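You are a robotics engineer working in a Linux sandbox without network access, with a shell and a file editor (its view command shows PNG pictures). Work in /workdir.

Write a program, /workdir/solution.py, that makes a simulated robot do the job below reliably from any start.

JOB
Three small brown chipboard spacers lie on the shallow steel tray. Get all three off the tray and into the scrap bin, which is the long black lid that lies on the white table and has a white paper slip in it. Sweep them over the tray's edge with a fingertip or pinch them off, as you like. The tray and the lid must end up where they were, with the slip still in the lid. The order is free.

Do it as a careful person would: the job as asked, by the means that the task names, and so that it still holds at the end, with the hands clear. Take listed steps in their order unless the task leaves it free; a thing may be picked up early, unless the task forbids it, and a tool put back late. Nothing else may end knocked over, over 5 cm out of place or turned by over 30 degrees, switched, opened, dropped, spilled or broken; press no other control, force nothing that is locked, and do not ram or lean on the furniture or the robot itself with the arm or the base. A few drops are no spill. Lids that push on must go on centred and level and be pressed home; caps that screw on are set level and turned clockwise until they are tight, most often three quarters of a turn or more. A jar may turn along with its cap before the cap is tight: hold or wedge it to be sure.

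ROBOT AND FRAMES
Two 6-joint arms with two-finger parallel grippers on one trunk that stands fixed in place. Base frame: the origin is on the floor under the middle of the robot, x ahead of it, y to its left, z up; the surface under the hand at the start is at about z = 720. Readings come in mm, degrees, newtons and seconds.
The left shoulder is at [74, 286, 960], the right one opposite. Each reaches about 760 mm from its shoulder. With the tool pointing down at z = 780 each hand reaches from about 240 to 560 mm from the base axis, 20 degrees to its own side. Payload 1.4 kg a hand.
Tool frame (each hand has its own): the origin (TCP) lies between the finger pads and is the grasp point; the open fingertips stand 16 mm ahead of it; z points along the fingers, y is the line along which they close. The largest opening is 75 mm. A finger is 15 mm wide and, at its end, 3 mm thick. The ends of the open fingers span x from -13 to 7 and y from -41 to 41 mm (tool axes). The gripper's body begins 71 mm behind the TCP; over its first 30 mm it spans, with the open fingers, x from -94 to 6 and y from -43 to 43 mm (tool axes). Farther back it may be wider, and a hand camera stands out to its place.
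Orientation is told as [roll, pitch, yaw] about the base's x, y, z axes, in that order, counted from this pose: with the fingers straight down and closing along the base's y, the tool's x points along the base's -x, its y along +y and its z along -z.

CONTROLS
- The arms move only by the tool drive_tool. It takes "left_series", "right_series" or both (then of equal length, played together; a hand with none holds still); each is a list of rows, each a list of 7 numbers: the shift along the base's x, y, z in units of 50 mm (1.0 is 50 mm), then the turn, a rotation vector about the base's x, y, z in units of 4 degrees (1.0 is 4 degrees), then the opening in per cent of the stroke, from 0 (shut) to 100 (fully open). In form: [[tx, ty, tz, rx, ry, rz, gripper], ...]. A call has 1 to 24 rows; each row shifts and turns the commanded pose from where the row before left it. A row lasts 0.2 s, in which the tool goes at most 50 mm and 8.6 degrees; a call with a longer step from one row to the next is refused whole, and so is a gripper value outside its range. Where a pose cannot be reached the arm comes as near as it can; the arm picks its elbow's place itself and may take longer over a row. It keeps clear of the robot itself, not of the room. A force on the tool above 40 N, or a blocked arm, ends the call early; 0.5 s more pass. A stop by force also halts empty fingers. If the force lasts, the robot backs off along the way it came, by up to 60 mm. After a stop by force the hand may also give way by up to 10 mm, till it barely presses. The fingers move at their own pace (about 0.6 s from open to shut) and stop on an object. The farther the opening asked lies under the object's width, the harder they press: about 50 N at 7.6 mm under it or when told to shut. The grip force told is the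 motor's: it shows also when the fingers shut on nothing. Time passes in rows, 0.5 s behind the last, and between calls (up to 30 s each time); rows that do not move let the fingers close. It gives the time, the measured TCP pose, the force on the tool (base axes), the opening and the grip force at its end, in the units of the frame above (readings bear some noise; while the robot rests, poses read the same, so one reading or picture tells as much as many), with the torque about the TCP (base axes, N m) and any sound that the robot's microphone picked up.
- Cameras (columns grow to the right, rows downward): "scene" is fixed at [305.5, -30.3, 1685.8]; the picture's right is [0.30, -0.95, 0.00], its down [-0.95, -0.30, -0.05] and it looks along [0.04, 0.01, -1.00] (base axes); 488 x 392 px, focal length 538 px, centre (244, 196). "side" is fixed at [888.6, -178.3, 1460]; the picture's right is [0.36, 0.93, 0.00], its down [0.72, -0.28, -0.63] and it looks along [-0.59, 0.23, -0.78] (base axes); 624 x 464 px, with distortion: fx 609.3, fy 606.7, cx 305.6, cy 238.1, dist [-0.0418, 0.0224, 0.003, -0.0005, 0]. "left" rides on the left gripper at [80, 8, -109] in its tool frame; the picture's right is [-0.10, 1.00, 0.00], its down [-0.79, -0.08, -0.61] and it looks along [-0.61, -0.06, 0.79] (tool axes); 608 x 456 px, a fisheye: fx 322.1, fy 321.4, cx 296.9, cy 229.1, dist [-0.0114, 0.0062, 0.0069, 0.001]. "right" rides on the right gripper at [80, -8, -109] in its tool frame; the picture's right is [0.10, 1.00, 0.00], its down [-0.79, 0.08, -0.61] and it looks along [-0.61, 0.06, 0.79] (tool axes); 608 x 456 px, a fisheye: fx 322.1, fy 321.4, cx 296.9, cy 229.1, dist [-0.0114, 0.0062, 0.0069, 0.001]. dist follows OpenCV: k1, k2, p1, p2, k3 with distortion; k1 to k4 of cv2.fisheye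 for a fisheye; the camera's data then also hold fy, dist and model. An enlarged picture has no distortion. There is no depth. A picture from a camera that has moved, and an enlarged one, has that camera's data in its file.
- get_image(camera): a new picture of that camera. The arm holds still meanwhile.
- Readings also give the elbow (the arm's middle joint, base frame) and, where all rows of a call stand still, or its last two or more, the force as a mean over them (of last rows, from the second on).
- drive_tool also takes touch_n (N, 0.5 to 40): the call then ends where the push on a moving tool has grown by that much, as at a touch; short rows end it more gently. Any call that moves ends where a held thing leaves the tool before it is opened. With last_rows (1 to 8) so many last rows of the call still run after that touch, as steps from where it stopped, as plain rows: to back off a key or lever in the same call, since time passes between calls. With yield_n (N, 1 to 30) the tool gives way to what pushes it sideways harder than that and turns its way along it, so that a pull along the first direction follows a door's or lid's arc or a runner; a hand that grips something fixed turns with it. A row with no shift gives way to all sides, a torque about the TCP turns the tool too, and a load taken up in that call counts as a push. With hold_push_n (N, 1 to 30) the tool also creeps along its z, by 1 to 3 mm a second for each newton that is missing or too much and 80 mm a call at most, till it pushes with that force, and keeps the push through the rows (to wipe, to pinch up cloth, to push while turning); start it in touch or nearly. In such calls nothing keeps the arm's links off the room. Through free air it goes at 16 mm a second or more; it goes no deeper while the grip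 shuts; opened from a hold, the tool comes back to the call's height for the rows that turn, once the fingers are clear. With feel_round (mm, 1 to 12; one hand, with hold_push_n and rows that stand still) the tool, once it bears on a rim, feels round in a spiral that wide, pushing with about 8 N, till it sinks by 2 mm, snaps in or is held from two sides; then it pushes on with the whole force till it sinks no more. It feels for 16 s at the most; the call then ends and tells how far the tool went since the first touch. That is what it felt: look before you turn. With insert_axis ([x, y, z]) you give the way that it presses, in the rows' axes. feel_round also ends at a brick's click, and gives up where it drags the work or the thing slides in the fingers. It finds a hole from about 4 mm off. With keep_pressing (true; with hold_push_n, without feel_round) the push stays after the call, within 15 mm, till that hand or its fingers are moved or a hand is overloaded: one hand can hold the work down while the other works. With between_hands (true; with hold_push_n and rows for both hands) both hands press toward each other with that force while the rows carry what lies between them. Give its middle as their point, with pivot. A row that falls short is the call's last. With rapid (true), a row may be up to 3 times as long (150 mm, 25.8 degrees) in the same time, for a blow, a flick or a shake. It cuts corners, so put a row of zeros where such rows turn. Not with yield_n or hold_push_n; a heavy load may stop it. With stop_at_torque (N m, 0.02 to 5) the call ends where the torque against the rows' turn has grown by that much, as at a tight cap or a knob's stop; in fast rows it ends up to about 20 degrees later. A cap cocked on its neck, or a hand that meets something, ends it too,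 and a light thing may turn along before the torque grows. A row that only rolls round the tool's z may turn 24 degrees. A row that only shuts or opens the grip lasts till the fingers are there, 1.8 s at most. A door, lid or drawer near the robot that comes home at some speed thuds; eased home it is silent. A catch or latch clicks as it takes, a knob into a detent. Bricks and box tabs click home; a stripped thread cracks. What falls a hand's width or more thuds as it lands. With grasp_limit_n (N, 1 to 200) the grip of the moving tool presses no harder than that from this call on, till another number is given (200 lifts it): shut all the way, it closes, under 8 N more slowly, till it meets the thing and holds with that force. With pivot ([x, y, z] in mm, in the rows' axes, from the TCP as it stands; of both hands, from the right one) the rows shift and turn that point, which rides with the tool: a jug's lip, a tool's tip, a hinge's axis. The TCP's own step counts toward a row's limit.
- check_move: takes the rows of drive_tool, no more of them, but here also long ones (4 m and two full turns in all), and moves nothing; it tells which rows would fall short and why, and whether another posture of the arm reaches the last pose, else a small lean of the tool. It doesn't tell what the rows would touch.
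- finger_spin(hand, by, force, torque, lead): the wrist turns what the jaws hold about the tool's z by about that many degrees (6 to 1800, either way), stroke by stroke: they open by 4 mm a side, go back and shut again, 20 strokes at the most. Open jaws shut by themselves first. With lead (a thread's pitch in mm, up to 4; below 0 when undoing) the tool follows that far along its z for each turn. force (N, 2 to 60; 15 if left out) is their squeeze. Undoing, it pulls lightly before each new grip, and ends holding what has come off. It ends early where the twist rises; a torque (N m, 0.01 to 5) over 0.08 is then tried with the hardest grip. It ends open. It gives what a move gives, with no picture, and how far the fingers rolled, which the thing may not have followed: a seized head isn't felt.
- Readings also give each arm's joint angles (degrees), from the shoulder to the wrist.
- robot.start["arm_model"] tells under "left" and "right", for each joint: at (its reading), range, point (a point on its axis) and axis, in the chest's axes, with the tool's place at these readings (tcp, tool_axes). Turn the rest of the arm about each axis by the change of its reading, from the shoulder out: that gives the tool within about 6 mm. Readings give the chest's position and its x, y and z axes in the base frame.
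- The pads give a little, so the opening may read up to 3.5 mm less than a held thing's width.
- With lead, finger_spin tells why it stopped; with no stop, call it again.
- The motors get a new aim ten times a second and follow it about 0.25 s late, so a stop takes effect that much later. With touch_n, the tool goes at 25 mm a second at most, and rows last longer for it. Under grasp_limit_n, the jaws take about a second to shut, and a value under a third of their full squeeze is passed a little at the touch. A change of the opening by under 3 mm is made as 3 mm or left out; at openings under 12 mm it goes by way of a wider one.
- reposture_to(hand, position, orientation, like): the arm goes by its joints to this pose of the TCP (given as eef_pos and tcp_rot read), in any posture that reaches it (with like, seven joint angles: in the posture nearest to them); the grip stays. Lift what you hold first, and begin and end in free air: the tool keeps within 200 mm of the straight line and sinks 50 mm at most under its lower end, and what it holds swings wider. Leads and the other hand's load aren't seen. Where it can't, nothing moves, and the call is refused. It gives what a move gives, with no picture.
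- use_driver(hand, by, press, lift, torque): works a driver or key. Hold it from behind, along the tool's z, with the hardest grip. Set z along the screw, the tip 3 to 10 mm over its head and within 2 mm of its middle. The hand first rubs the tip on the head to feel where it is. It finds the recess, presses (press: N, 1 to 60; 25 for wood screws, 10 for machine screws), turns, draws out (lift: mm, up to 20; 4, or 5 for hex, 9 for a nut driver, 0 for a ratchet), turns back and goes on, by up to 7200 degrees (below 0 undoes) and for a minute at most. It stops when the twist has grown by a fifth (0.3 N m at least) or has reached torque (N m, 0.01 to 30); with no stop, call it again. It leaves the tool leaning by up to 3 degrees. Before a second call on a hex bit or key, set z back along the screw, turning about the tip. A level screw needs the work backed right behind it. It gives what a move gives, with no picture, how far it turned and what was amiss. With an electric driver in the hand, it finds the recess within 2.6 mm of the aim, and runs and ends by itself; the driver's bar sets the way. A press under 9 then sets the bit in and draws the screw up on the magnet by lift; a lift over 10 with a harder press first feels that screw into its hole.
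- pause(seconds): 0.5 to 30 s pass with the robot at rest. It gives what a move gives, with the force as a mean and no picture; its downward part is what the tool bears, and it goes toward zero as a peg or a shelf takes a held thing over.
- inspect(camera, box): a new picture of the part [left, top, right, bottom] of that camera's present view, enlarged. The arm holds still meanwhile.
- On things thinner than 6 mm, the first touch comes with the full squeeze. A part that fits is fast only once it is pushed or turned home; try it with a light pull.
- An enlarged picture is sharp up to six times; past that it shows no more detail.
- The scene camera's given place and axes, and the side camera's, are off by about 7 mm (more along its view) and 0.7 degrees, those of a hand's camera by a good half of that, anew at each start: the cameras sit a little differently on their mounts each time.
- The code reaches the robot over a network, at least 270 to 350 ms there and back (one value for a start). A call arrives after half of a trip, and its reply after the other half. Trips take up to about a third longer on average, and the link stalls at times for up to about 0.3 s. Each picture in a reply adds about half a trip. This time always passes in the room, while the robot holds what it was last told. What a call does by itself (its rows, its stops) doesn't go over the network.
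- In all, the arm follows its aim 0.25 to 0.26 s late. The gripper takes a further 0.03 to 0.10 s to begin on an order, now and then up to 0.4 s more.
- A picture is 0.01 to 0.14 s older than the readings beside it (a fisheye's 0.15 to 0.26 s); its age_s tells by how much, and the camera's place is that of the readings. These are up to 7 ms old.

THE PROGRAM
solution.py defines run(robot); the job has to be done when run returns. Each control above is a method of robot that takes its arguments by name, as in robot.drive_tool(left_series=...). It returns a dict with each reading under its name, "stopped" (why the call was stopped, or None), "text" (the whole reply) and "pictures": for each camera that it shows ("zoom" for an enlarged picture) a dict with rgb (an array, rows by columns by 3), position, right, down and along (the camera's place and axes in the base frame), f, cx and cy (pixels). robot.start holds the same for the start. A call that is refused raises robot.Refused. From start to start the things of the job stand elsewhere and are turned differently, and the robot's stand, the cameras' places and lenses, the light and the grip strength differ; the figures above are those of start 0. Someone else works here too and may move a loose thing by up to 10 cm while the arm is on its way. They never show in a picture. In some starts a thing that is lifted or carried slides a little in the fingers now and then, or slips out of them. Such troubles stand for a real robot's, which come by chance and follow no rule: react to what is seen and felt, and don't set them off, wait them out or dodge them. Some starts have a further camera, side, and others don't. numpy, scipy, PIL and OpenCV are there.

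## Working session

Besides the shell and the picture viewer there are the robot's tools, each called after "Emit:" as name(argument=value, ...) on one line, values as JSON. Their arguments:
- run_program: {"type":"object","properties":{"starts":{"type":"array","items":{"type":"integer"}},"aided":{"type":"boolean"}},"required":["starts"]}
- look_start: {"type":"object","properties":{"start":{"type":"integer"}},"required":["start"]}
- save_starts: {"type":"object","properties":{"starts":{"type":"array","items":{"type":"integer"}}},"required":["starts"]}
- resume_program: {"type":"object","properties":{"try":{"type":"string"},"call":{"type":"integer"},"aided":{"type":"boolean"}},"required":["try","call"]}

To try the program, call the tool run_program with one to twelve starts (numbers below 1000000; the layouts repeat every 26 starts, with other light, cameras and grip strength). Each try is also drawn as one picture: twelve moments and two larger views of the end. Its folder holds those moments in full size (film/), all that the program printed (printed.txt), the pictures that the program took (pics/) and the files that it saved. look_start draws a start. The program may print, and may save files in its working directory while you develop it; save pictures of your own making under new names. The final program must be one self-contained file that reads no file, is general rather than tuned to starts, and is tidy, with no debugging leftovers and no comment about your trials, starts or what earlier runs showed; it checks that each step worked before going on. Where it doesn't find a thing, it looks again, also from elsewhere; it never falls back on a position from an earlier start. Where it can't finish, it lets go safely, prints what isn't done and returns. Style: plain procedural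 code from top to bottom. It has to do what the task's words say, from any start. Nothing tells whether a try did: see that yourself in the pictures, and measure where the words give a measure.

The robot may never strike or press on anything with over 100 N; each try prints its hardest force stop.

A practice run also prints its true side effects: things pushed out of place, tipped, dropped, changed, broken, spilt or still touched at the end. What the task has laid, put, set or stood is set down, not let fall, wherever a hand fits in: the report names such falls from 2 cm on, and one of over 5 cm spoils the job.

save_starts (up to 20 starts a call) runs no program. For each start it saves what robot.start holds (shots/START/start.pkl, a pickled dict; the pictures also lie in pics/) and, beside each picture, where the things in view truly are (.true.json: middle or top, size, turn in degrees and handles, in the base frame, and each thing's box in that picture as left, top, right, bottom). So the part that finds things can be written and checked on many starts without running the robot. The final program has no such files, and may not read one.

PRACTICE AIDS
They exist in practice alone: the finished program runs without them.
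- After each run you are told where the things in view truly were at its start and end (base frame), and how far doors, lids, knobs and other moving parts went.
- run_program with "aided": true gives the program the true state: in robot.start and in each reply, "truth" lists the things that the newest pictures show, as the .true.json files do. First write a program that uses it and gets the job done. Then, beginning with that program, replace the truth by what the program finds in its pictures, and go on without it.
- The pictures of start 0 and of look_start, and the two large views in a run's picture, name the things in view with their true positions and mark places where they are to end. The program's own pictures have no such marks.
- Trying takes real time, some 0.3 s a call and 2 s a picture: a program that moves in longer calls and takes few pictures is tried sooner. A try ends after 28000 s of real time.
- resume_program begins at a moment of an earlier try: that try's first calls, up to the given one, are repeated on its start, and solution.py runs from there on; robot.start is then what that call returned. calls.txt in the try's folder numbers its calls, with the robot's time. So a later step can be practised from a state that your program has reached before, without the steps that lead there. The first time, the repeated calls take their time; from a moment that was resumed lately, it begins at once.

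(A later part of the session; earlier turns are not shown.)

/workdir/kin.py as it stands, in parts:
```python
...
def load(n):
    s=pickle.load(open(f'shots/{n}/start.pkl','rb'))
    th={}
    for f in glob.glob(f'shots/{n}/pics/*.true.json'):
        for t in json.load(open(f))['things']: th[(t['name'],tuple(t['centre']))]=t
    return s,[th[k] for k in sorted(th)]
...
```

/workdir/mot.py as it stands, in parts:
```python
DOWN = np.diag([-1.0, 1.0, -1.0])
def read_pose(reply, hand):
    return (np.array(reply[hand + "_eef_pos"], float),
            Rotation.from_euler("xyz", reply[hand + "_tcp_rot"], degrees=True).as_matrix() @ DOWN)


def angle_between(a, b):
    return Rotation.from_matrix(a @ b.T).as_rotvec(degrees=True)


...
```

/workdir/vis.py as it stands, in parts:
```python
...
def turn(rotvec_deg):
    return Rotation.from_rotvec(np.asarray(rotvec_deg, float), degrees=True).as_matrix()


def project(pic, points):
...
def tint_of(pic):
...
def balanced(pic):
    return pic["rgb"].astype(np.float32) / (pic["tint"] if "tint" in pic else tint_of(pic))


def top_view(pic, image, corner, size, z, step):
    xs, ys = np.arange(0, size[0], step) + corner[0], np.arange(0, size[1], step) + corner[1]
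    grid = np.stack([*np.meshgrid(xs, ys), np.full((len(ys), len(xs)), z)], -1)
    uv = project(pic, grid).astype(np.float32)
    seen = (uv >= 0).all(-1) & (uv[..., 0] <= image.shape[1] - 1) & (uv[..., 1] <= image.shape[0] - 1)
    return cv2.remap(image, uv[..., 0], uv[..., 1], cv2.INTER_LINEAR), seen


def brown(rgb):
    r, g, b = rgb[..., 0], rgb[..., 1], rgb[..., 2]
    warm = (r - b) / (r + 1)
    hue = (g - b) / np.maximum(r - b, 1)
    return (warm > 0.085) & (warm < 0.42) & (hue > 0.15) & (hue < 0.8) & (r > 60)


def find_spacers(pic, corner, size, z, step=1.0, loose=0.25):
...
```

Emit:
run_program(starts=[0,3], aided=true)

```text
start 0: the program ran to its end; ended at 42 s after 35 calls; force stops 0; side effects: offcut is still touched; picture: runs/005_start0/film.png
truly, at the start (base frame, mm): chipboard offcut middle [545.0, -140.0, 782.0], turned -176.0 degrees; long black lid middle [473.0, 30.0, 748.0], turned -176.0 degrees; chipboard offcut middle [485.0, -144.0, 782.0], turned -176.0 degrees; chipboard offcut middle [426.0, -149.0, 782.0], turned -176.0 degrees; steel glue dish middle [485.0, -144.0, 783.0], turned 94.0 degrees; white paper slip middle [418.0, 89.0, 725.0], its own corners [[440.0, 135.0, 724.0], [390.0, 132.0, 724.0], [396.0, 42.0, 724.0], [446.0, 46.0, 724.0]], 100% lying open; empty tape core middle [450.0, -438.0, 729.0], turned 90.0 degrees
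truly, at the end (base frame, mm): chipboard offcut middle [545.0, -140.0, 782.0], turned -176.0 degrees; long black lid middle [473.0, 30.0, 748.0], turned -176.0 degrees; chipboard offcut middle [482.0, -146.0, 805.0], turned -175.0 degrees; chipboard offcut middle [426.0, -149.0, 782.0], turned -176.0 degrees; steel glue dish middle [485.0, -145.0, 783.0], turned 94.0 degrees; white paper slip middle [418.0, 89.0, 725.0], its own corners [[440.0, 136.0, 724.0], [390.0, 132.0, 724.0], [396.0, 42.0, 724.0], [446.0, 46.0, 724.0]], 100% lying open; empty tape core middle [450.0, -438.0, 729.0], turned 90.0 degrees; strapped black board pack middle [557.0, -31.0, 448.0], turned 90.0 degrees
acer frame [-0.6  2.2  2.9] tilt [-0.  0.] yaw 0.2 spacer [ 484.4 -141.2  782.2] [1.  0.3]
-3 20.8 cmd [ 484.9 -137.2  792.3] read [487.2, -136.7, 798.7] [-2.1, -2.0, -85.5] F [-1.1, -1.2, 2.0] [0.02, 0.02, -0.01] 48.0 0.1  
      tip in spacer frame [-1.1  2.5  0.9] tilt [0.  0.4] yaw 0.1 spacer [ 484.5 -141.6  782. ] [1.  0.3]
-3 23.0 cmd [ 484.9 -137.2  789.3] read [487.6, -136.5, 796.5] [-2.0, -2.0, -85.5] F [-0.9, 0.5, 1.7] [0.02, 0.02, 0.0] 48.0 0.0  
      tip in spacer frame [-1.3  2.9 -1.3] tilt [-0.   0.4] yaw 0.1 spacer [ 484.5 -141.5  782.1] [0.9 0.3]
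-3 25.1 cmd [ 484.9 -137.2  786.3] read [487.6, -136.7, 793.0] [-2.0, -2.0, -85.5] F [0.3, 0.4, 3.7] [0.03, 0.09, 0.01] 48.0 0.0  
      tip in spacer frame [-1.3  3.  -4.8] tilt [-0.   0.3] yaw 0.2 spacer [ 484.6 -141.7  782.1] [0.9 0.3]
-3 27.2 cmd [ 484.9 -137.2  783.3] read [487.8, -136.6, 792.8] [-1.9, -2.0, -85.5] F [-1.0, -0.5, 2.8] [0.0, 0.02, 0.04] 48.0 0.4  
      tip in spacer frame [-1.4  3.2 -4.7] tilt [-0.1  0.5] yaw 0.2 spacer [ 484.6 -141.6  781.8] [1.  0.3]
-3 29.4 cmd [ 484.9 -137.2  780.3] read [487.9, -136.7, 792.7] [-1.9, -1.9, -85.5] F [2.0, 0.9, 5.7] [-0.06, 0.08, -0.05] 48.0 0.4  
      tip in spacer frame [-1.4  3.2 -4.8] tilt [-0.2  0.4] yaw 0.1 spacer [ 484.7 -141.8  781.8] [1.  0.3]
3 31.6 cmd [ 484.9 -137.2  783.3] read [487.9, -136.5, 792.8] [-1.9, -1.9, -85.5] F [-1.0, -1.0, 2.2] [-0.01, 0.05, -0.03] 48.0 0.4  
      tip in spacer frame [-1.4  3.3 -4.7] tilt [-0.2  0.4] yaw 0.2 spacer [ 484.7 -141.6  781.8] [0.9 0.3]
3 33.8 cmd [ 484.9 -137.2  786.3] read [487.9, -136.7, 793.0] [-2.0, -1.9, -85.5] F [-2.6, -0.9, 1.4] [0.03, 0.03, -0.06] 48.0 0.0  
      tip in spacer frame [-1.4  3.2 -4.8] tilt [-0.2  0.4] yaw 0.1 spacer [ 484.7 -141.7  782.1] [0.9 0.3]
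3 36.0 cmd [ 484.9 -137.2  789.3] read [487.5, -136.7, 793.1] [-2.0, -2.0, -85.5] F [-1.9, -0.4, 0.2] [0.05, 0.0, -0.02] 48.0 0.1  
      tip in spacer frame [-1.5  3.  -4.8] tilt [-0.1  0.4] yaw 0.1 spacer [ 484.6 -141.8  782.2] [0.9 0.3]
close 38.5 cmd [ 484.9 -137.2  789.3] read [486.8, -137.0, 792.9] [-2.2, -2.0, -85.5] F [-0.5, -0.3, 1.8] [0.03, 0.02, 0.01] 29.5 18.4  
      tip in spacer frame [-1.2  0.4 -5.1] tilt [0.1 0.2] yaw 0.7 spacer [ 486.3 -141.6  782.2] [0.7 0.2]
lift 40.7 cmd [ 484.9 -137.2  824.3] read [482.1, -138.5, 816.2] [-3.7, -2.3, -85.5] F [-0.6, -0.3, -2.7] [0.01, -0.05, 0.02] 29.2 18.3  
      tip in spacer frame [-1.2  0.3 -4.8] tilt [-0. -0.] yaw 0.8 spacer [ 481.5 -143.2  805.3] [0.8 0.2]

start 3: the program ran to its end; ended at 42 s after 35 calls; force stops 0; side effects: offcut is still touched; picture: runs/005_start3/film.png
truly, at the start (base frame, mm): chipboard offcut middle [318.0, 31.0, 782.0], turned 88.0 degrees; long black lid middle [494.0, 86.0, 748.0], turned 89.0 degrees; chipboard offcut middle [319.0, 91.0, 782.0], turned 88.0 degrees; chipboard offcut middle [321.0, 151.0, 782.0], turned 88.0 degrees; steel glue dish middle [319.0, 91.0, 783.0], turned -1.0 degrees; white paper slip middle [558.0, 135.0, 725.0], its own corners [[602.0, 109.0, 724.0], [603.0, 159.0, 724.0], [514.0, 161.0, 724.0], [512.0, 111.0, 724.0]], 100% lying open; empty tape core middle [450.0, -366.0, 729.0], turned 90.0 degrees
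truly, at the end (base frame, mm): chipboard offcut middle [317.0, 31.0, 782.0], turned 89.0 degrees; long black lid middle [494.0, 86.0, 748.0], turned 89.0 degrees; chipboard offcut middle [314.0, 94.0, 809.0], turned 89.0 degrees; chipboard offcut middle [320.0, 151.0, 782.0], turned 89.0 degrees; steel glue dish middle [319.0, 91.0, 783.0], turned -1.0 degrees; white paper slip middle [558.0, 135.0, 725.0], its own corners [[602.0, 109.0, 724.0], [603.0, 159.0, 724.0], [513.0, 161.0, 724.0], [512.0, 111.0, 724.0]], 100% lying open; empty tape core middle [450.0, -366.0, 729.0], turned 90.0 degrees
801.5] read [319.2, 96.8, 805.1] [0.6, 3.7, -1.3] F [-1.9, 0.3, 2.0] [0.05, -0.01, 0.0] 48.1 0.1  
      tip in spacer frame [0.8 0.1 1.4] tilt [0.1 0.6] yaw 0.1 spacer [320.3  96.8 787.6] [1.  0.2]
-3 19.7 cmd [317.6  97.7 798.5] read [320.1, 96.8, 803.3] [0.4, 3.5, -1.2] F [0.0, -0.6, 1.5] [0.03, -0.03, 0.0] 48.1 0.1  
      tip in spacer frame [ 1.6 -0.1 -0.3] tilt [0.3 0.3] yaw -0.1 spacer [320.6  97.  787.5] [1.  0.2]
-3 21.9 cmd [317.6  97.7 795.5] read [319.9, 96.8, 799.4] [0.5, 3.6, -1.2] F [-0.9, -0.9, 1.9] [0.08, 0.04, 0.02] 48.1 0.0  
      tip in spacer frame [ 1.3  0.1 -4. ] tilt [0.2 0.4] yaw -0.0 spacer [320.9  96.8 787.3] [1.  0.3]
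-3 24.2 cmd [317.6  97.7 792.5] read [320.2, 96.6, 798.0] [0.4, 3.6, -1.2] F [-0.5, -1.0, 3.4] [0.03, -0.04, 0.02] 48.1 0.2  
      tip in spacer frame [ 1.5 -0.  -5.3] tilt [0.2 0.4] yaw -0.1 spacer [321.1  96.7 787.2] [1.  0.3]
-3 26.5 cmd [317.6  97.7 789.5] read [320.3, 96.6, 797.8] [0.4, 3.6, -1.2] F [0.8, -0.4, 4.0] [-0.02, 0.01, -0.01] 48.1 0.1  
      tip in spacer frame [ 1.5  0.1 -5.4] tilt [0.1 0.3] yaw -0.1 spacer [321.2  96.6 787.1] [1.  0.2]
-3 28.7 cmd [317.6  97.7 786.5] read [320.3, 96.4, 797.6] [0.2, 3.7, -1.2] F [-1.3, -0.1, 4.8] [-0.01, 0.01, 0.02] 47.8 0.2  
      tip in spacer frame [ 1.6 -0.  -5.5] tilt [0.1 0.1] yaw -0.1 spacer [321.   96.4 787. ] [1.  0.2]
3 30.9 cmd [317.6  97.7 789.5] read [320.1, 96.3, 797.7] [0.1, 3.7, -1.2] F [0.4, -0.5, 4.2] [0.05, -0.02, -0.01] 47.8 0.1  
      tip in spacer frame [ 1.3 -0.1 -5.4] tilt [-0.   0.1] yaw -0.1 spacer [321.1  96.4 787. ] [1.  0.2]
3 33.2 cmd [317.6  97.7 792.5] read [321.2, 95.7, 798.1] [0.0, 3.5, -1.2] F [0.1, 0.7, 2.4] [0.02, 0.07, 0.0] 48.1 0.1  
      tip in spacer frame [ 3.2 -1.  -5.3] tilt [ 0.3 -0. ] yaw -0.1 spacer [320.4  96.7 787.5] [1.  0.2]
3 35.4 cmd [317.6  97.7 795.5] read [320.4, 95.9, 798.2] [0.1, 3.7, -1.2] F [-0.8, 0.3, 1.0] [0.01, -0.01, 0.0] 48.1 0.1  
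      tip in spacer frame [ 2.3 -0.7 -5.7] tilt [0.1 0. ] yaw -0.1 spacer [320.5  96.6 787.8] [1.  0.3]
close 38.2 cmd [317.6  97.7 795.5] read [320.0, 96.1, 798.2] [0.1, 3.8, -1.3] F [-1.7, 1.0, 0.7] [-0.02, -0.06, 0.01] 29.4 15.7  
      tip in spacer frame [ 2.1 -0.1 -5.7] tilt [0.1 0.1] yaw -0.0 spacer [320.3  96.2 787.8] [0.8 0.2]
lift 40.5 cmd [317.6  97.7 830.5] read [315.2, 100.0, 825.3] [1.0, 5.1, -1.2] F [0.7, -0.6, -2.3] [-0.03, -0.04, 0.0] 29.4 17.1  
      tip in spacer frame [ 2.2 -0.2 -5.9] tilt [ 0.2 -0. ] yaw 0.0 spacer [315.1 100.4 815.2] [0.8 0.2]
```

```bash
cd /workdir; python3 - <<'E'
import glob,cv2,numpy as np
ims=[]
for r in('005_start0','005_start3'):
    f=sorted(glob.glob(f'runs/{r}/pics/*.png'))
    ims.append(np.hstack([cv2.resize(cv2.imread(x),(560,560) if 'zoom' in x else (746,560)) for x in f[-3:]]))
cv2.imwrite('view/a.png',np.vstack(ims))
E
head -12 runs/005_start0/printed.txt; head -12 runs/005_start3/printed.txt
```

```text
(np.float64(15.348883989968472), 'right', -86.0, array([ 14.7,  42.5,   0. ,  76. ,  61.5,  90. , 100.7]))
hover 9.5 cmd [ 485. -144.  835.] read [487.3, -144.9, 841.4] [0.9, 0.3, -86.0] F [0.0, -1.0, 2.3] [0.0, 0.07, -0.01] 48.0 0.0  
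      tip in spacer frame [ 6.9  2.7 44. ] tilt [-2.2  3.1] yaw 0.5 spacer [ 483.  -142.7  781.3] [1.  0.2]
align 12.3 cmd [ 481.7 -137.5  811.8] read [481.5, -138.4, 814.4] [-2.7, -1.9, -85.6] F [-4.8, -1.0, 1.0] [-0.01, 0.02, 0.02] 48.0 0.0  
      tip in spacer frame [ 0.2 -3.6 16.3] tilt [-0.1 -0.5] yaw 0.3 spacer [ 484.  -142.1  782.1] [1.  0.2]
align 14.2 cmd [ 484.9 -137.2  805.3] read [484.3, -138.0, 808.6] [-2.6, -2.1, -85.5] F [-2.9, -0.4, 0.2] [0.01, 0.04, -0.03] 48.0 0.1  
      tip in spacer frame [ 0.2 -0.7 10.4] tilt [ 0.2 -0.3] yaw 0.2 spacer [ 484.2 -141.8  782.3] [1.  0.2]
-7 16.5 cmd [ 484.9 -137.2  798.3] read [487.3, -136.7, 803.7] [-2.1, -2.0, -85.5] F [1.8, 0.7, 2.0] [0.03, 0.04, -0.05] 48.0 0.0  
      tip in spacer frame [-1.   2.5  5.8] tilt [0.1 0.2] yaw 0.2 spacer [ 484.4 -141.7  782.2] [1.  0.2]
-3 18.6 cmd [ 484.9 -137.2  795.3] read [486.9, -136.7, 800.9] [-2.1, -2.0, -85.5] F [0.3, -0.6, 0.2] [0.01, 0.07, -0.04] 48.0 0.1  
      tip in spacer frame [-0.6  2.2  2.9] tilt [-0.  0.] yaw 0.2 spacer [ 484.4 -141.2  782.2] [1.  0.3]
-3 20.8 cmd [ 484.9 -137.2  792.3] read [487.2, -136.7, 798.7] [-2.1, -2.0, -85.5] F [-1.1, -1.2, 2.0] [0.02, 0.02, -0.01] 48.0 0.1  
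(np.float64(9.831269100789509), 'left', -2.0, array([ 34.8,  26.9,   0. , 101.5,  51.6,  90. ,  32.8]))
hover 8.1 cmd [319.  91. 835.] read [321.3, 90.0, 840.2] [-0.5, -0.2, -2.1] F [0.5, 0.6, 2.7] [-0.01, 0.08, 0.0] 48.1 0.1  
      tip in spacer frame [ 4.6 -7.1 37.8] tilt [ 4.  -0.6] yaw 0.5 spacer [317.4  97.1 786.8] [1.  0.1]
align 10.8 cmd [314.6  98.1 818.8] read [315.2, 97.5, 820.6] [0.5, 3.5, -1.6] F [-4.6, 1.8, 0.9] [0.06, -0.02, 0.04] 48.1 0.0  
      tip in spacer frame [-3.4  0.4 17.1] tilt [0.4 0.4] yaw 0.4 spacer [319.4  97.2 787.2] [1.  0.2]
align 12.9 cmd [317.6  97.7 811.5] read [315.6, 99.4, 813.4] [0.9, 4.2, -1.3] F [-3.8, 1.7, 1.0] [0.07, 0.0, -0.02] 48.1 0.0  
      tip in spacer frame [-3.4  2.9  9.6] tilt [-0.3  0.9] yaw 0.1 spacer [320.1  96.7 787.4] [1.  0.2]
-7 15.2 cmd [317.6  97.7 804.5] read [318.7, 97.5, 808.1] [0.6, 3.7, -1.3] F [-0.3, -0.4, 0.7] [0.06, 0.0, 0.02] 48.1 0.1  
      tip in spacer frame [-0.1  0.6  4.5] tilt [0.1 0.6] yaw 0.1 spacer [320.5  97.  787.4] [1.  0.2]
-3 17.4 cmd [317.6  97.7 801.5] read [319.2, 96.8, 805.1] [0.6, 3.7, -1.3] F [-1.9, 0.3, 2.0] [0.05, -0.01, 0.0] 48.1 0.1  
      tip in spacer frame [0.8 0.1 1.4] tilt [0.1 0.6] yaw 0.1 spacer [320.3  96.8 787.6] [1.  0.2]
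-3 19.7 cmd [317.6  97.7 798.5] read [320.1, 96.8, 803.3] [0.4, 3.5, -1.2] F [0.0, -0.6, 1.5] [0.03, -0.03, 0.0] 48.1 0.1  
```

View /workdir/view/a.png

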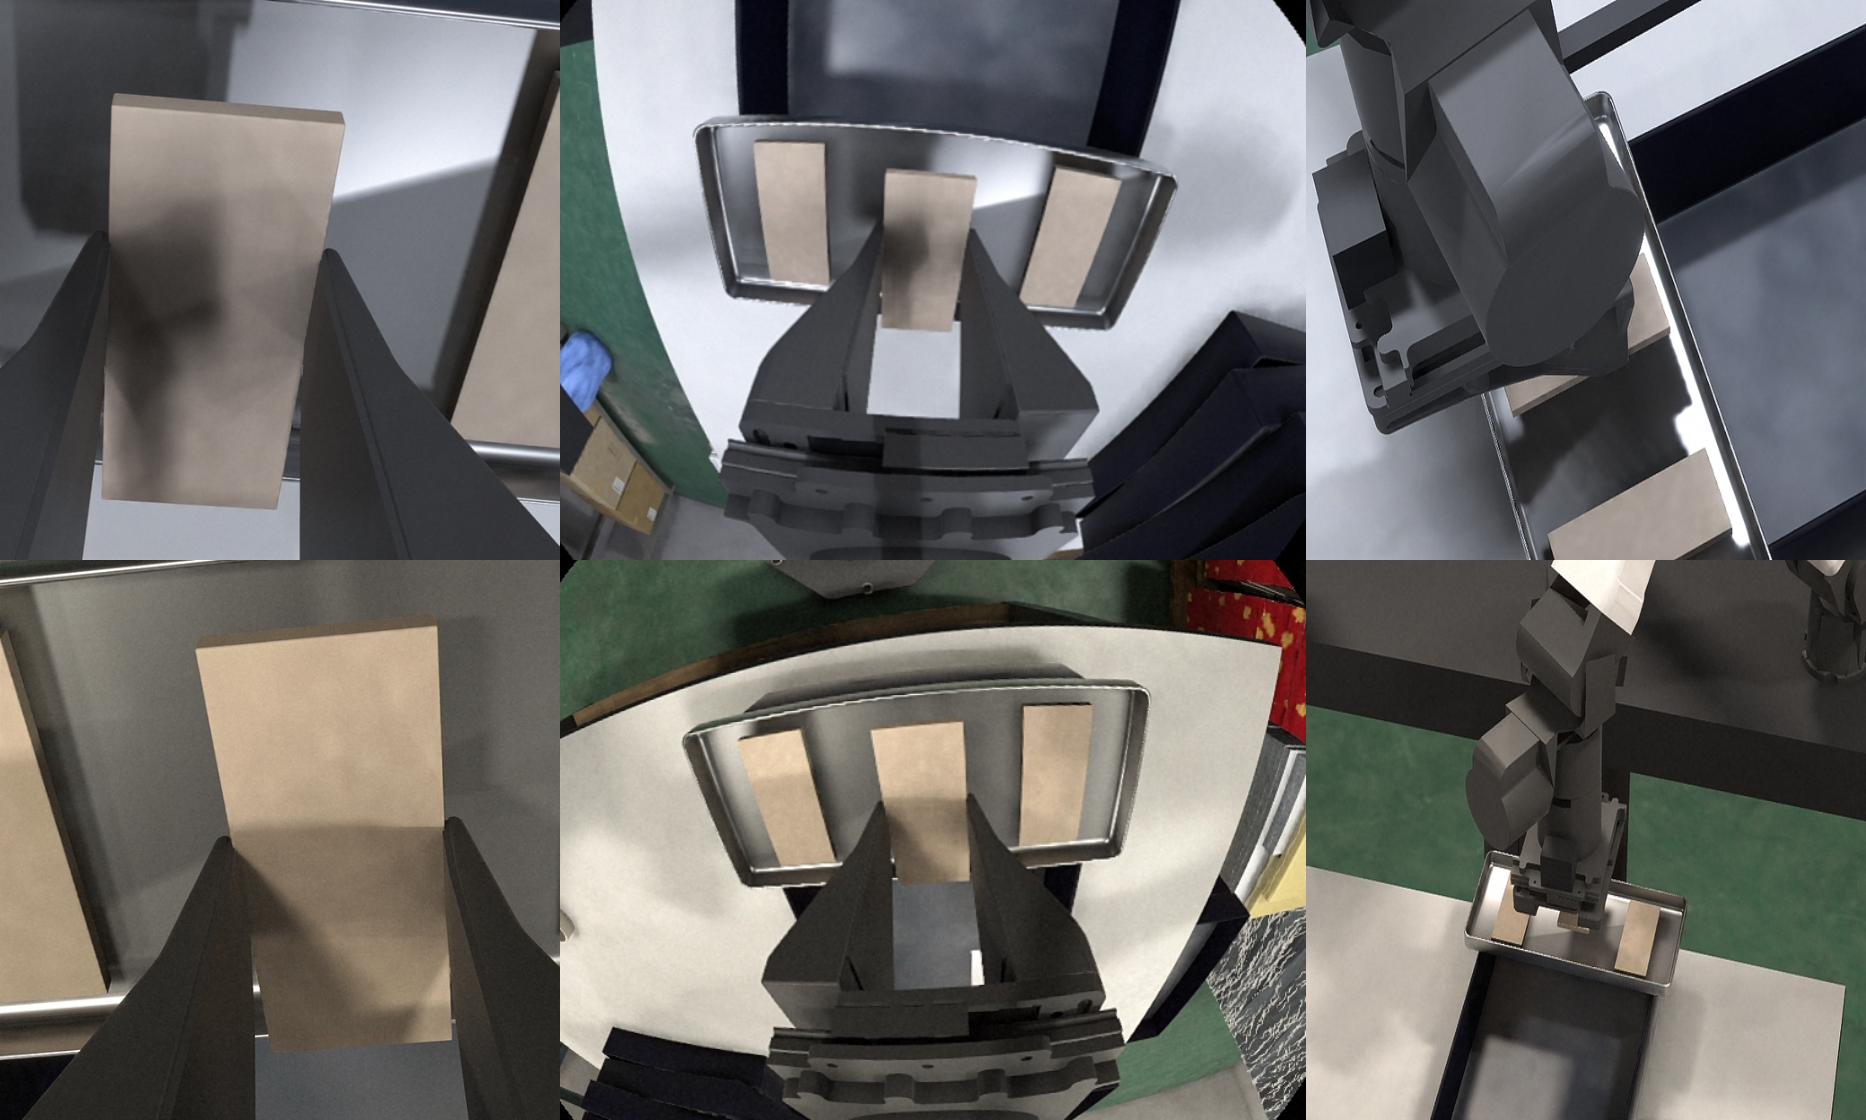

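```bash
cd /workdir; cat > exp3.py <<'E'

import pickle
def run(robot):
    st=robot.start;h='right';log=[]
    cmd={k:read_pose(st,k) for k in('left','right')};S={}
    def go(hh,p,R,g):
        d=p-cmd[hh][0];w=angle_between(R,cmd[hh][1])
        n=int(max(np.linalg.norm(d)/25,np.linalg.norm(w)/7,1))+1
        S['r']=robot.drive_tool(**{hh+'_series':[[*(d/50/n),*(w/4/n),g]]*n})
        cmd[hh]=(p,R)
    go('left',np.array([170,470,1000.]),DOWN,100)
    R=turn([0,-90,0])@DOWN
    go(h,np.array([620,-280,1000.]),R,50)
    for RR in(R,turn([90,0,0])@R):
        go(h,np.array([620,-280,1000.]),RR,50)
        p,Rr=read_pose(S['r'],h);print(p,Rr)
        z=robot.get_image(camera='scene')['pictures']['scene']
        uv=project(z,p+[-40,0,0])
        z=robot.inspect(camera='scene',box=[int(uv[0]-65),int(uv[1]-65),int(uv[0]+65),int(uv[1]+65)])['pictures']['zoom']
        log.append((p,Rr,z))
    pickle.dump(log,open('log.pkl','wb'))
E
cat vis.py mot.py exp3.py > solution.py
```

```text
(no output)
```

Emit:
run_program(starts=[2], aided=true)

```text
start 2: the program ran to its end; ended at 14 s after 8 calls; force stops 0; side effects: none; picture: runs/006_start2/film.png
truly, at the start (base frame, mm): chipboard offcut middle [563.0, -202.0, 782.0], turned -158.0 degrees; long black lid middle [441.0, -63.0, 748.0], turned -158.0 degrees; chipboard offcut middle [507.0, -225.0, 782.0], turned -158.0 degrees; chipboard offcut middle [452.0, -247.0, 782.0], turned -158.0 degrees; white paper slip middle [370.0, -24.0, 725.0], its own corners [[376.0, 27.0, 724.0], [330.0, 8.0, 724.0], [364.0, -75.0, 724.0], [410.0, -57.0, 724.0]], 100% lying open; steel glue dish middle [507.0, -225.0, 783.0], turned 112.0 degrees; empty tape core middle [500.0, -385.0, 729.0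], turned 90.0 degrees
truly, at the end (base frame, mm): chipboard offcut middle [563.0, -202.0, 782.0], turned -158.0 degrees; long black lid middle [441.0, -63.0, 748.0], turned -158.0 degrees; chipboard offcut middle [507.0, -225.0, 782.0], turned -158.0 degrees; chipboard offcut middle [452.0, -247.0, 782.0], turned -158.0 degrees; steel glue dish middle [507.0, -225.0, 783.0], turned 112.0 degrees; empty tape core middle [500.0, -385.0, 729.0], turned 90.0 degrees; black cardboard tray middle [944.0, -322.0, 1028.0], turned 95.0 degrees; black cardboard tray middle [944.0, -328.0, 972.0], turned 86.0 degrees; black cardboard tray middle [944.0, -322.0, 916.0], turned 95.0 degrees; black cardboard tray middle [944.0, -328.0, 860.0], turned 86.0 degrees; black cardboard tray middle [944.0, -322.0, 804.0], turned 95.0 degrees; black cardboard tray middle [944.0, -328.0, 748.0], turned 86.0 degrees
[ 616.7 -279.5 1000.8] [[-0.00432542  0.00175169  0.99998911]
 [ 0.0029506   0.99999414 -0.00173894]
 [-0.99998629  0.00294305 -0.00433056]]
[ 620.5 -279.  1005.8] [[ 0.00523576 -0.00868073  0.99994861]
 [ 0.99994822  0.00877178 -0.00515961]
 [-0.00872654  0.99992385  0.0087262 ]]
```

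```bash
cd /workdir; python3 - <<'E'
import pickle,glob
from vis import *
log=pickle.load(open(sorted(glob.glob('runs/*_start2/log.pkl'))[-1],'rb'))
ims=[]
for k,(p,R,z) in enumerate(log):
    a=np.arange(-110,60,.2) if k else np.arange(-85,85,.2);zz=np.arange(-120,40,.2)
    A,Z=np.meshgrid(a,zz)
    P=np.stack([A,0*A,Z],-1) if k else np.stack([0*A-3,A,Z],-1)
    uv=project(z,p+P@R.T).astype(np.float32)
    im=cv2.remap(z['rgb'][:,:,::-1].copy(),uv[...,0],uv[...,1],cv2.INTER_CUBIC)
    im=(255*(im/255.)**.7).astype(np.uint8)
    for v in range(-120,60,10):
        x=int((v-a[0])*5);y=int((v-zz[0])*5)
        cv2.line(im,(x,0),(x,800),(0,0,255) if v==0 else (0,200,200),1);cv2.line(im,(0,y),(850,y),(0,0,255) if v==0 else (0,200,200),1)
    ims.append(im)
cv2.imwrite('view/a.png',np.hstack(ims))
E
```

```text
(no output)
```

View /workdir/view/a.png

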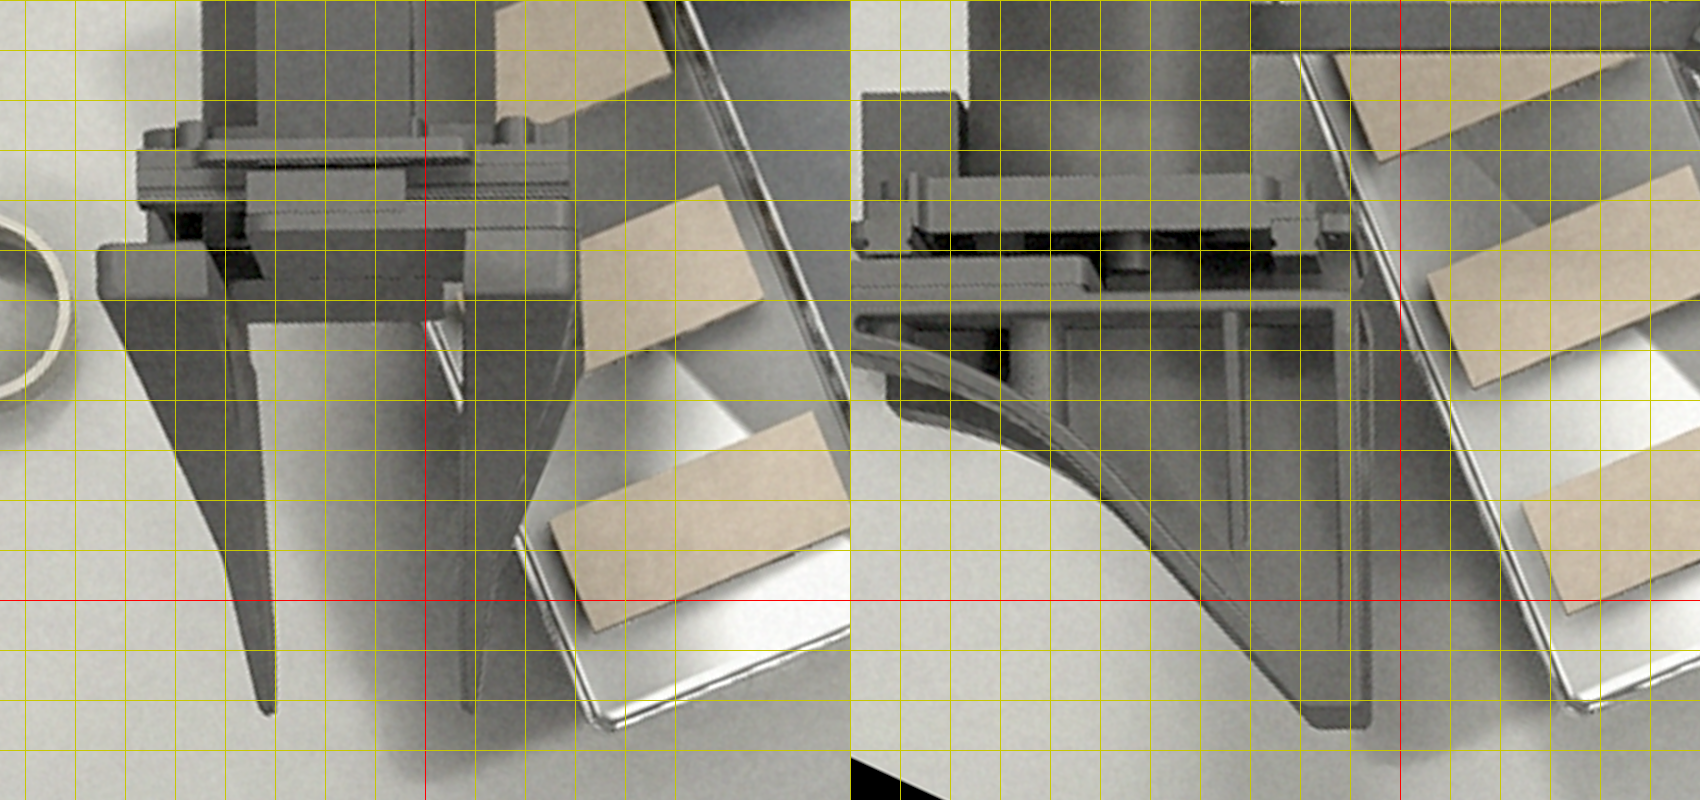

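```bash
cd /workdir; cat > t3.py <<'E'
from vis import *
from kin import load
np.set_printoptions(precision=2,suppress=True,linewidth=200)
for n in range(26):
    s,th=load(n)
    pic=s['pictures']['scene']
    sp=np.array([t['centre'] for t in th if 'chip' in t['name']])
    f=find_spacers(pic,np.array([100,-650]),(800,1300),784,1.5)
    errs=[(x[0]-sp[np.linalg.norm(sp-x[0],axis=1).argmin()])[:2].round() for x in f]
    b=balanced(pic)
    uv=project(pic,sp).round().astype(int)
    cols=np.array([b[v-1:v+2,u-1:u+2].mean((0,1)) for u,v in uv])
    r,g,bb=cols.T
    g_=b.mean(2)
    print(n,len(f),*errs,'| r',r.round(),'warm',(r-bb)/r,'hue',(g-bb)/(r-bb),'pct',np.percentile(g_,[1,5,90]).round(),tint_of(pic))
E
python3 t3.py
```

```text
0 3 [3. 2.] [4. 2.] [4. 2.] | r [160. 160. 158.] warm [0.2  0.18 0.19] hue [0.5  0.5  0.51] pct [  8.  22. 197.] [0.97 0.99 1.04]
1 3 [16.  7.] [13.  7.] [12.  6.] | r [158. 178. 228.] warm [0.17 0.09 0.05] hue [0.52 0.49 0.34] pct [  8.  25. 200.] [0.98 1.01 1.01]
2 3 [ -2. -13.] [ -1. -14.] [ -1. -15.] | r [154. 157. 162.] warm [0.2  0.19 0.19] hue [0.51 0.49 0.5 ] pct [ 13.  32. 206.] [1.02 1.01 0.97]
3 3 [-7. -8.] [-8. -7.] [-9. -6.] | r [141. 136. 118.] warm [0.2  0.2  0.21] hue [0.55 0.53 0.52] pct [  5.  14. 171.] [1.03 1.01 0.96]
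4 3 [-16. -15.] [-15. -14.] [-17. -13.] | r [229. 227. 215.] warm [0.16 0.16 0.14] hue [0.55 0.53 0.51] pct [ 12.  33. 224.] [0.95 1.01 1.05]
5 3 [-5.  4.] [-7.  4.] [-6.  2.] | r [156. 199. 202.] warm [0.18 0.18 0.17] hue [0.55 0.49 0.51] pct [ 15.  31. 210.] [1.03 1.   0.97]
6 3 [16. -0.] [16. -1.] [17.  0.] | r [179. 223. 223.] warm [ 0.06  0.02 -0.01] hue [0.49 0.29 3.07] pct [ 10.  33. 206.] [1.04 1.01 0.95]
7 3 [ 1. -1.] [ 1. -2.] [ 2. -2.] | r [179. 187. 236.] warm [0.18 0.18 0.17] hue [0.48 0.5  0.51] pct [ 15.  30. 225.] [0.96 1.01 1.03]
8 4 [ 66. 130.] [11. -1.] [10. -2.] [10. -1.] | r [207. 246. 238.] warm [0.17 0.16 0.16] hue [0.51 0.55 0.52] pct [  9.  29. 234.] [0.98 1.01 1.01]
9 3 [ -2. -11.] [ -3. -11.] [ -3. -12.] | r [166. 155. 154.] warm [0.17 0.19 0.18] hue [0.52 0.54 0.52] pct [  6.  21. 196.] [0.96 1.   1.04]
10 3 [  8. 238.] [ 3. -2.] [ 3. -3.] | r [199. 241. 219.] warm [0.19 0.18 0.19] hue [0.5  0.53 0.5 ] pct [ 15.  35. 239.] [0.95 0.99 1.05]
11 3 [-14.   0.] [-13.  -1.] [-14.   1.] | r [195. 199. 200.] warm [0.18 0.18 0.18] hue [0.51 0.48 0.52] pct [  4.  23. 192.] [0.99 1.   1.01]
12 3 [-7. 10.] [-6.  9.] [-6.  9.] | r [186. 183. 141.] warm [0.17 0.17 0.19] hue [0.5  0.49 0.5 ] pct [ 10.  23. 198.] [0.96 1.01 1.04]
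13 4 [-56. 172.] [11. 11.] [11. 12.] [11. 12.] | r [222. 221. 219.] warm [0.16 0.16 0.16] hue [0.5  0.49 0.49] pct [ 10.  30. 208.] [0.96 1.01 1.03]
14 3 [-1. 13.] [-1. 13.] [-1. 14.] | r [164. 158. 188.] warm [0.15 0.13 0.11] hue [0.51 0.5  0.51] pct [ 11.  26. 232.] [1. 1. 1.]
15 3 [ 8. 10.] [7. 9.] [6. 8.] | r [159. 156. 146.] warm [0.18 0.19 0.2 ] hue [0.52 0.5  0.52] pct [ 11.  24. 228.] [0.98 1.   1.02]
16 3 [-9. -7.] [-10.  -7.] [-10.  -7.] | r [178. 168. 164.] warm [0.15 0.15 0.17] hue [0.48 0.48 0.51] pct [  7.  25. 170.] [1. 1. 1.]
17 3 [7. 3.] [6. 2.] [6. 1.] | r [ 86. 133. 134.] warm [0.21 0.18 0.18] hue [0.5  0.53 0.49] pct [  8.  19. 168.] [1.01 1.   0.99]
18 3 [ -1. -11.] [ 0. -9.] [-1. -8.] | r [123. 101. 109.] warm [0.2  0.2  0.19] hue [0.5  0.47 0.5 ] pct [ 10.  28. 188.] [1.01 1.01 0.99]
19 3 [ 13. -10.] [ 13. -10.] [ 13. -12.] | r [153. 197. 192.] warm [0.19 0.18 0.18] hue [0.55 0.52 0.52] pct [ 10.  25. 207.] [1.01 1.01 0.98]
20 3 [-3. -3.] [-4. -2.] [-4. -3.] | r [211. 212. 206.] warm [0.18 0.18 0.18] hue [0.49 0.48 0.5 ] pct [ 11.  24. 197.] [0.95 1.   1.05]
21 3 [ 2. -3.] [ 1. -2.] [ 2. -2.] | r [153. 120. 134.] warm [0.2  0.21 0.21] hue [0.54 0.52 0.49] pct [ 10.  31. 186.] [1.03 1.01 0.96]
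22 3 [-2.  7.] [-3.  5.] [-3.  4.] | r [164. 182. 178.] warm [0.18 0.18 0.18] hue [0.54 0.49 0.48] pct [  7.  20. 199.] [1.02 0.99 0.99]
23 3 [4. 8.] [3. 8.] [2. 6.] | r [228. 184. 175.] warm [0.18 0.18 0.19] hue [0.52 0.51 0.52] pct [  9.  37. 234.] [1.02 1.01 0.96]
24 3 [-4. -2.] [-4. -2.] [-5. -4.] | r [146. 171. 169.] warm [0.19 0.18 0.18] hue [0.51 0.49 0.5 ] pct [ 15.  31. 192.] [0.98 1.01 1.01]
25 3 [ 11. -18.] [  9. -11.] [  8. -10.] | r [163. 158. 159.] warm [0.19 0.19 0.16] hue [0.5  0.5  0.47] pct [ 12.  21. 190.] [0.99 0.99 1.02]
```

```bash
cd /workdir; cat > t4.py <<'E'
from vis import *
from kin import load
import sys
ims=[]
for n in map(int,sys.argv[1:]):
    s,th=load(n)
    pic=s['pictures']['scene']
    lid=[t for t in th if 'lid' in t['name']][0]
    c=np.array(lid['centre'][:2])
    b=cv2.GaussianBlur(balanced(pic),(0,0),.8)
    v,seen=top_view(pic,b,c-300,(600,600),784,1.5)
    m=brown(v)
    g=v.mean(2)
    w=np.percentile(b.mean(2),90)
    a=np.clip(v[:,:,::-1],0,255).astype(np.uint8)
    d=cv2.applyColorMap(np.clip(g/w*2*255,0,255).astype(np.uint8),cv2.COLORMAP_JET);d[m]=255
    ims.append(np.vstack([a,d]))
cv2.imwrite('view/a.png',np.hstack(ims))
E
python3 t4.py 10 13 18 8 15
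```

```text
(no output)
```

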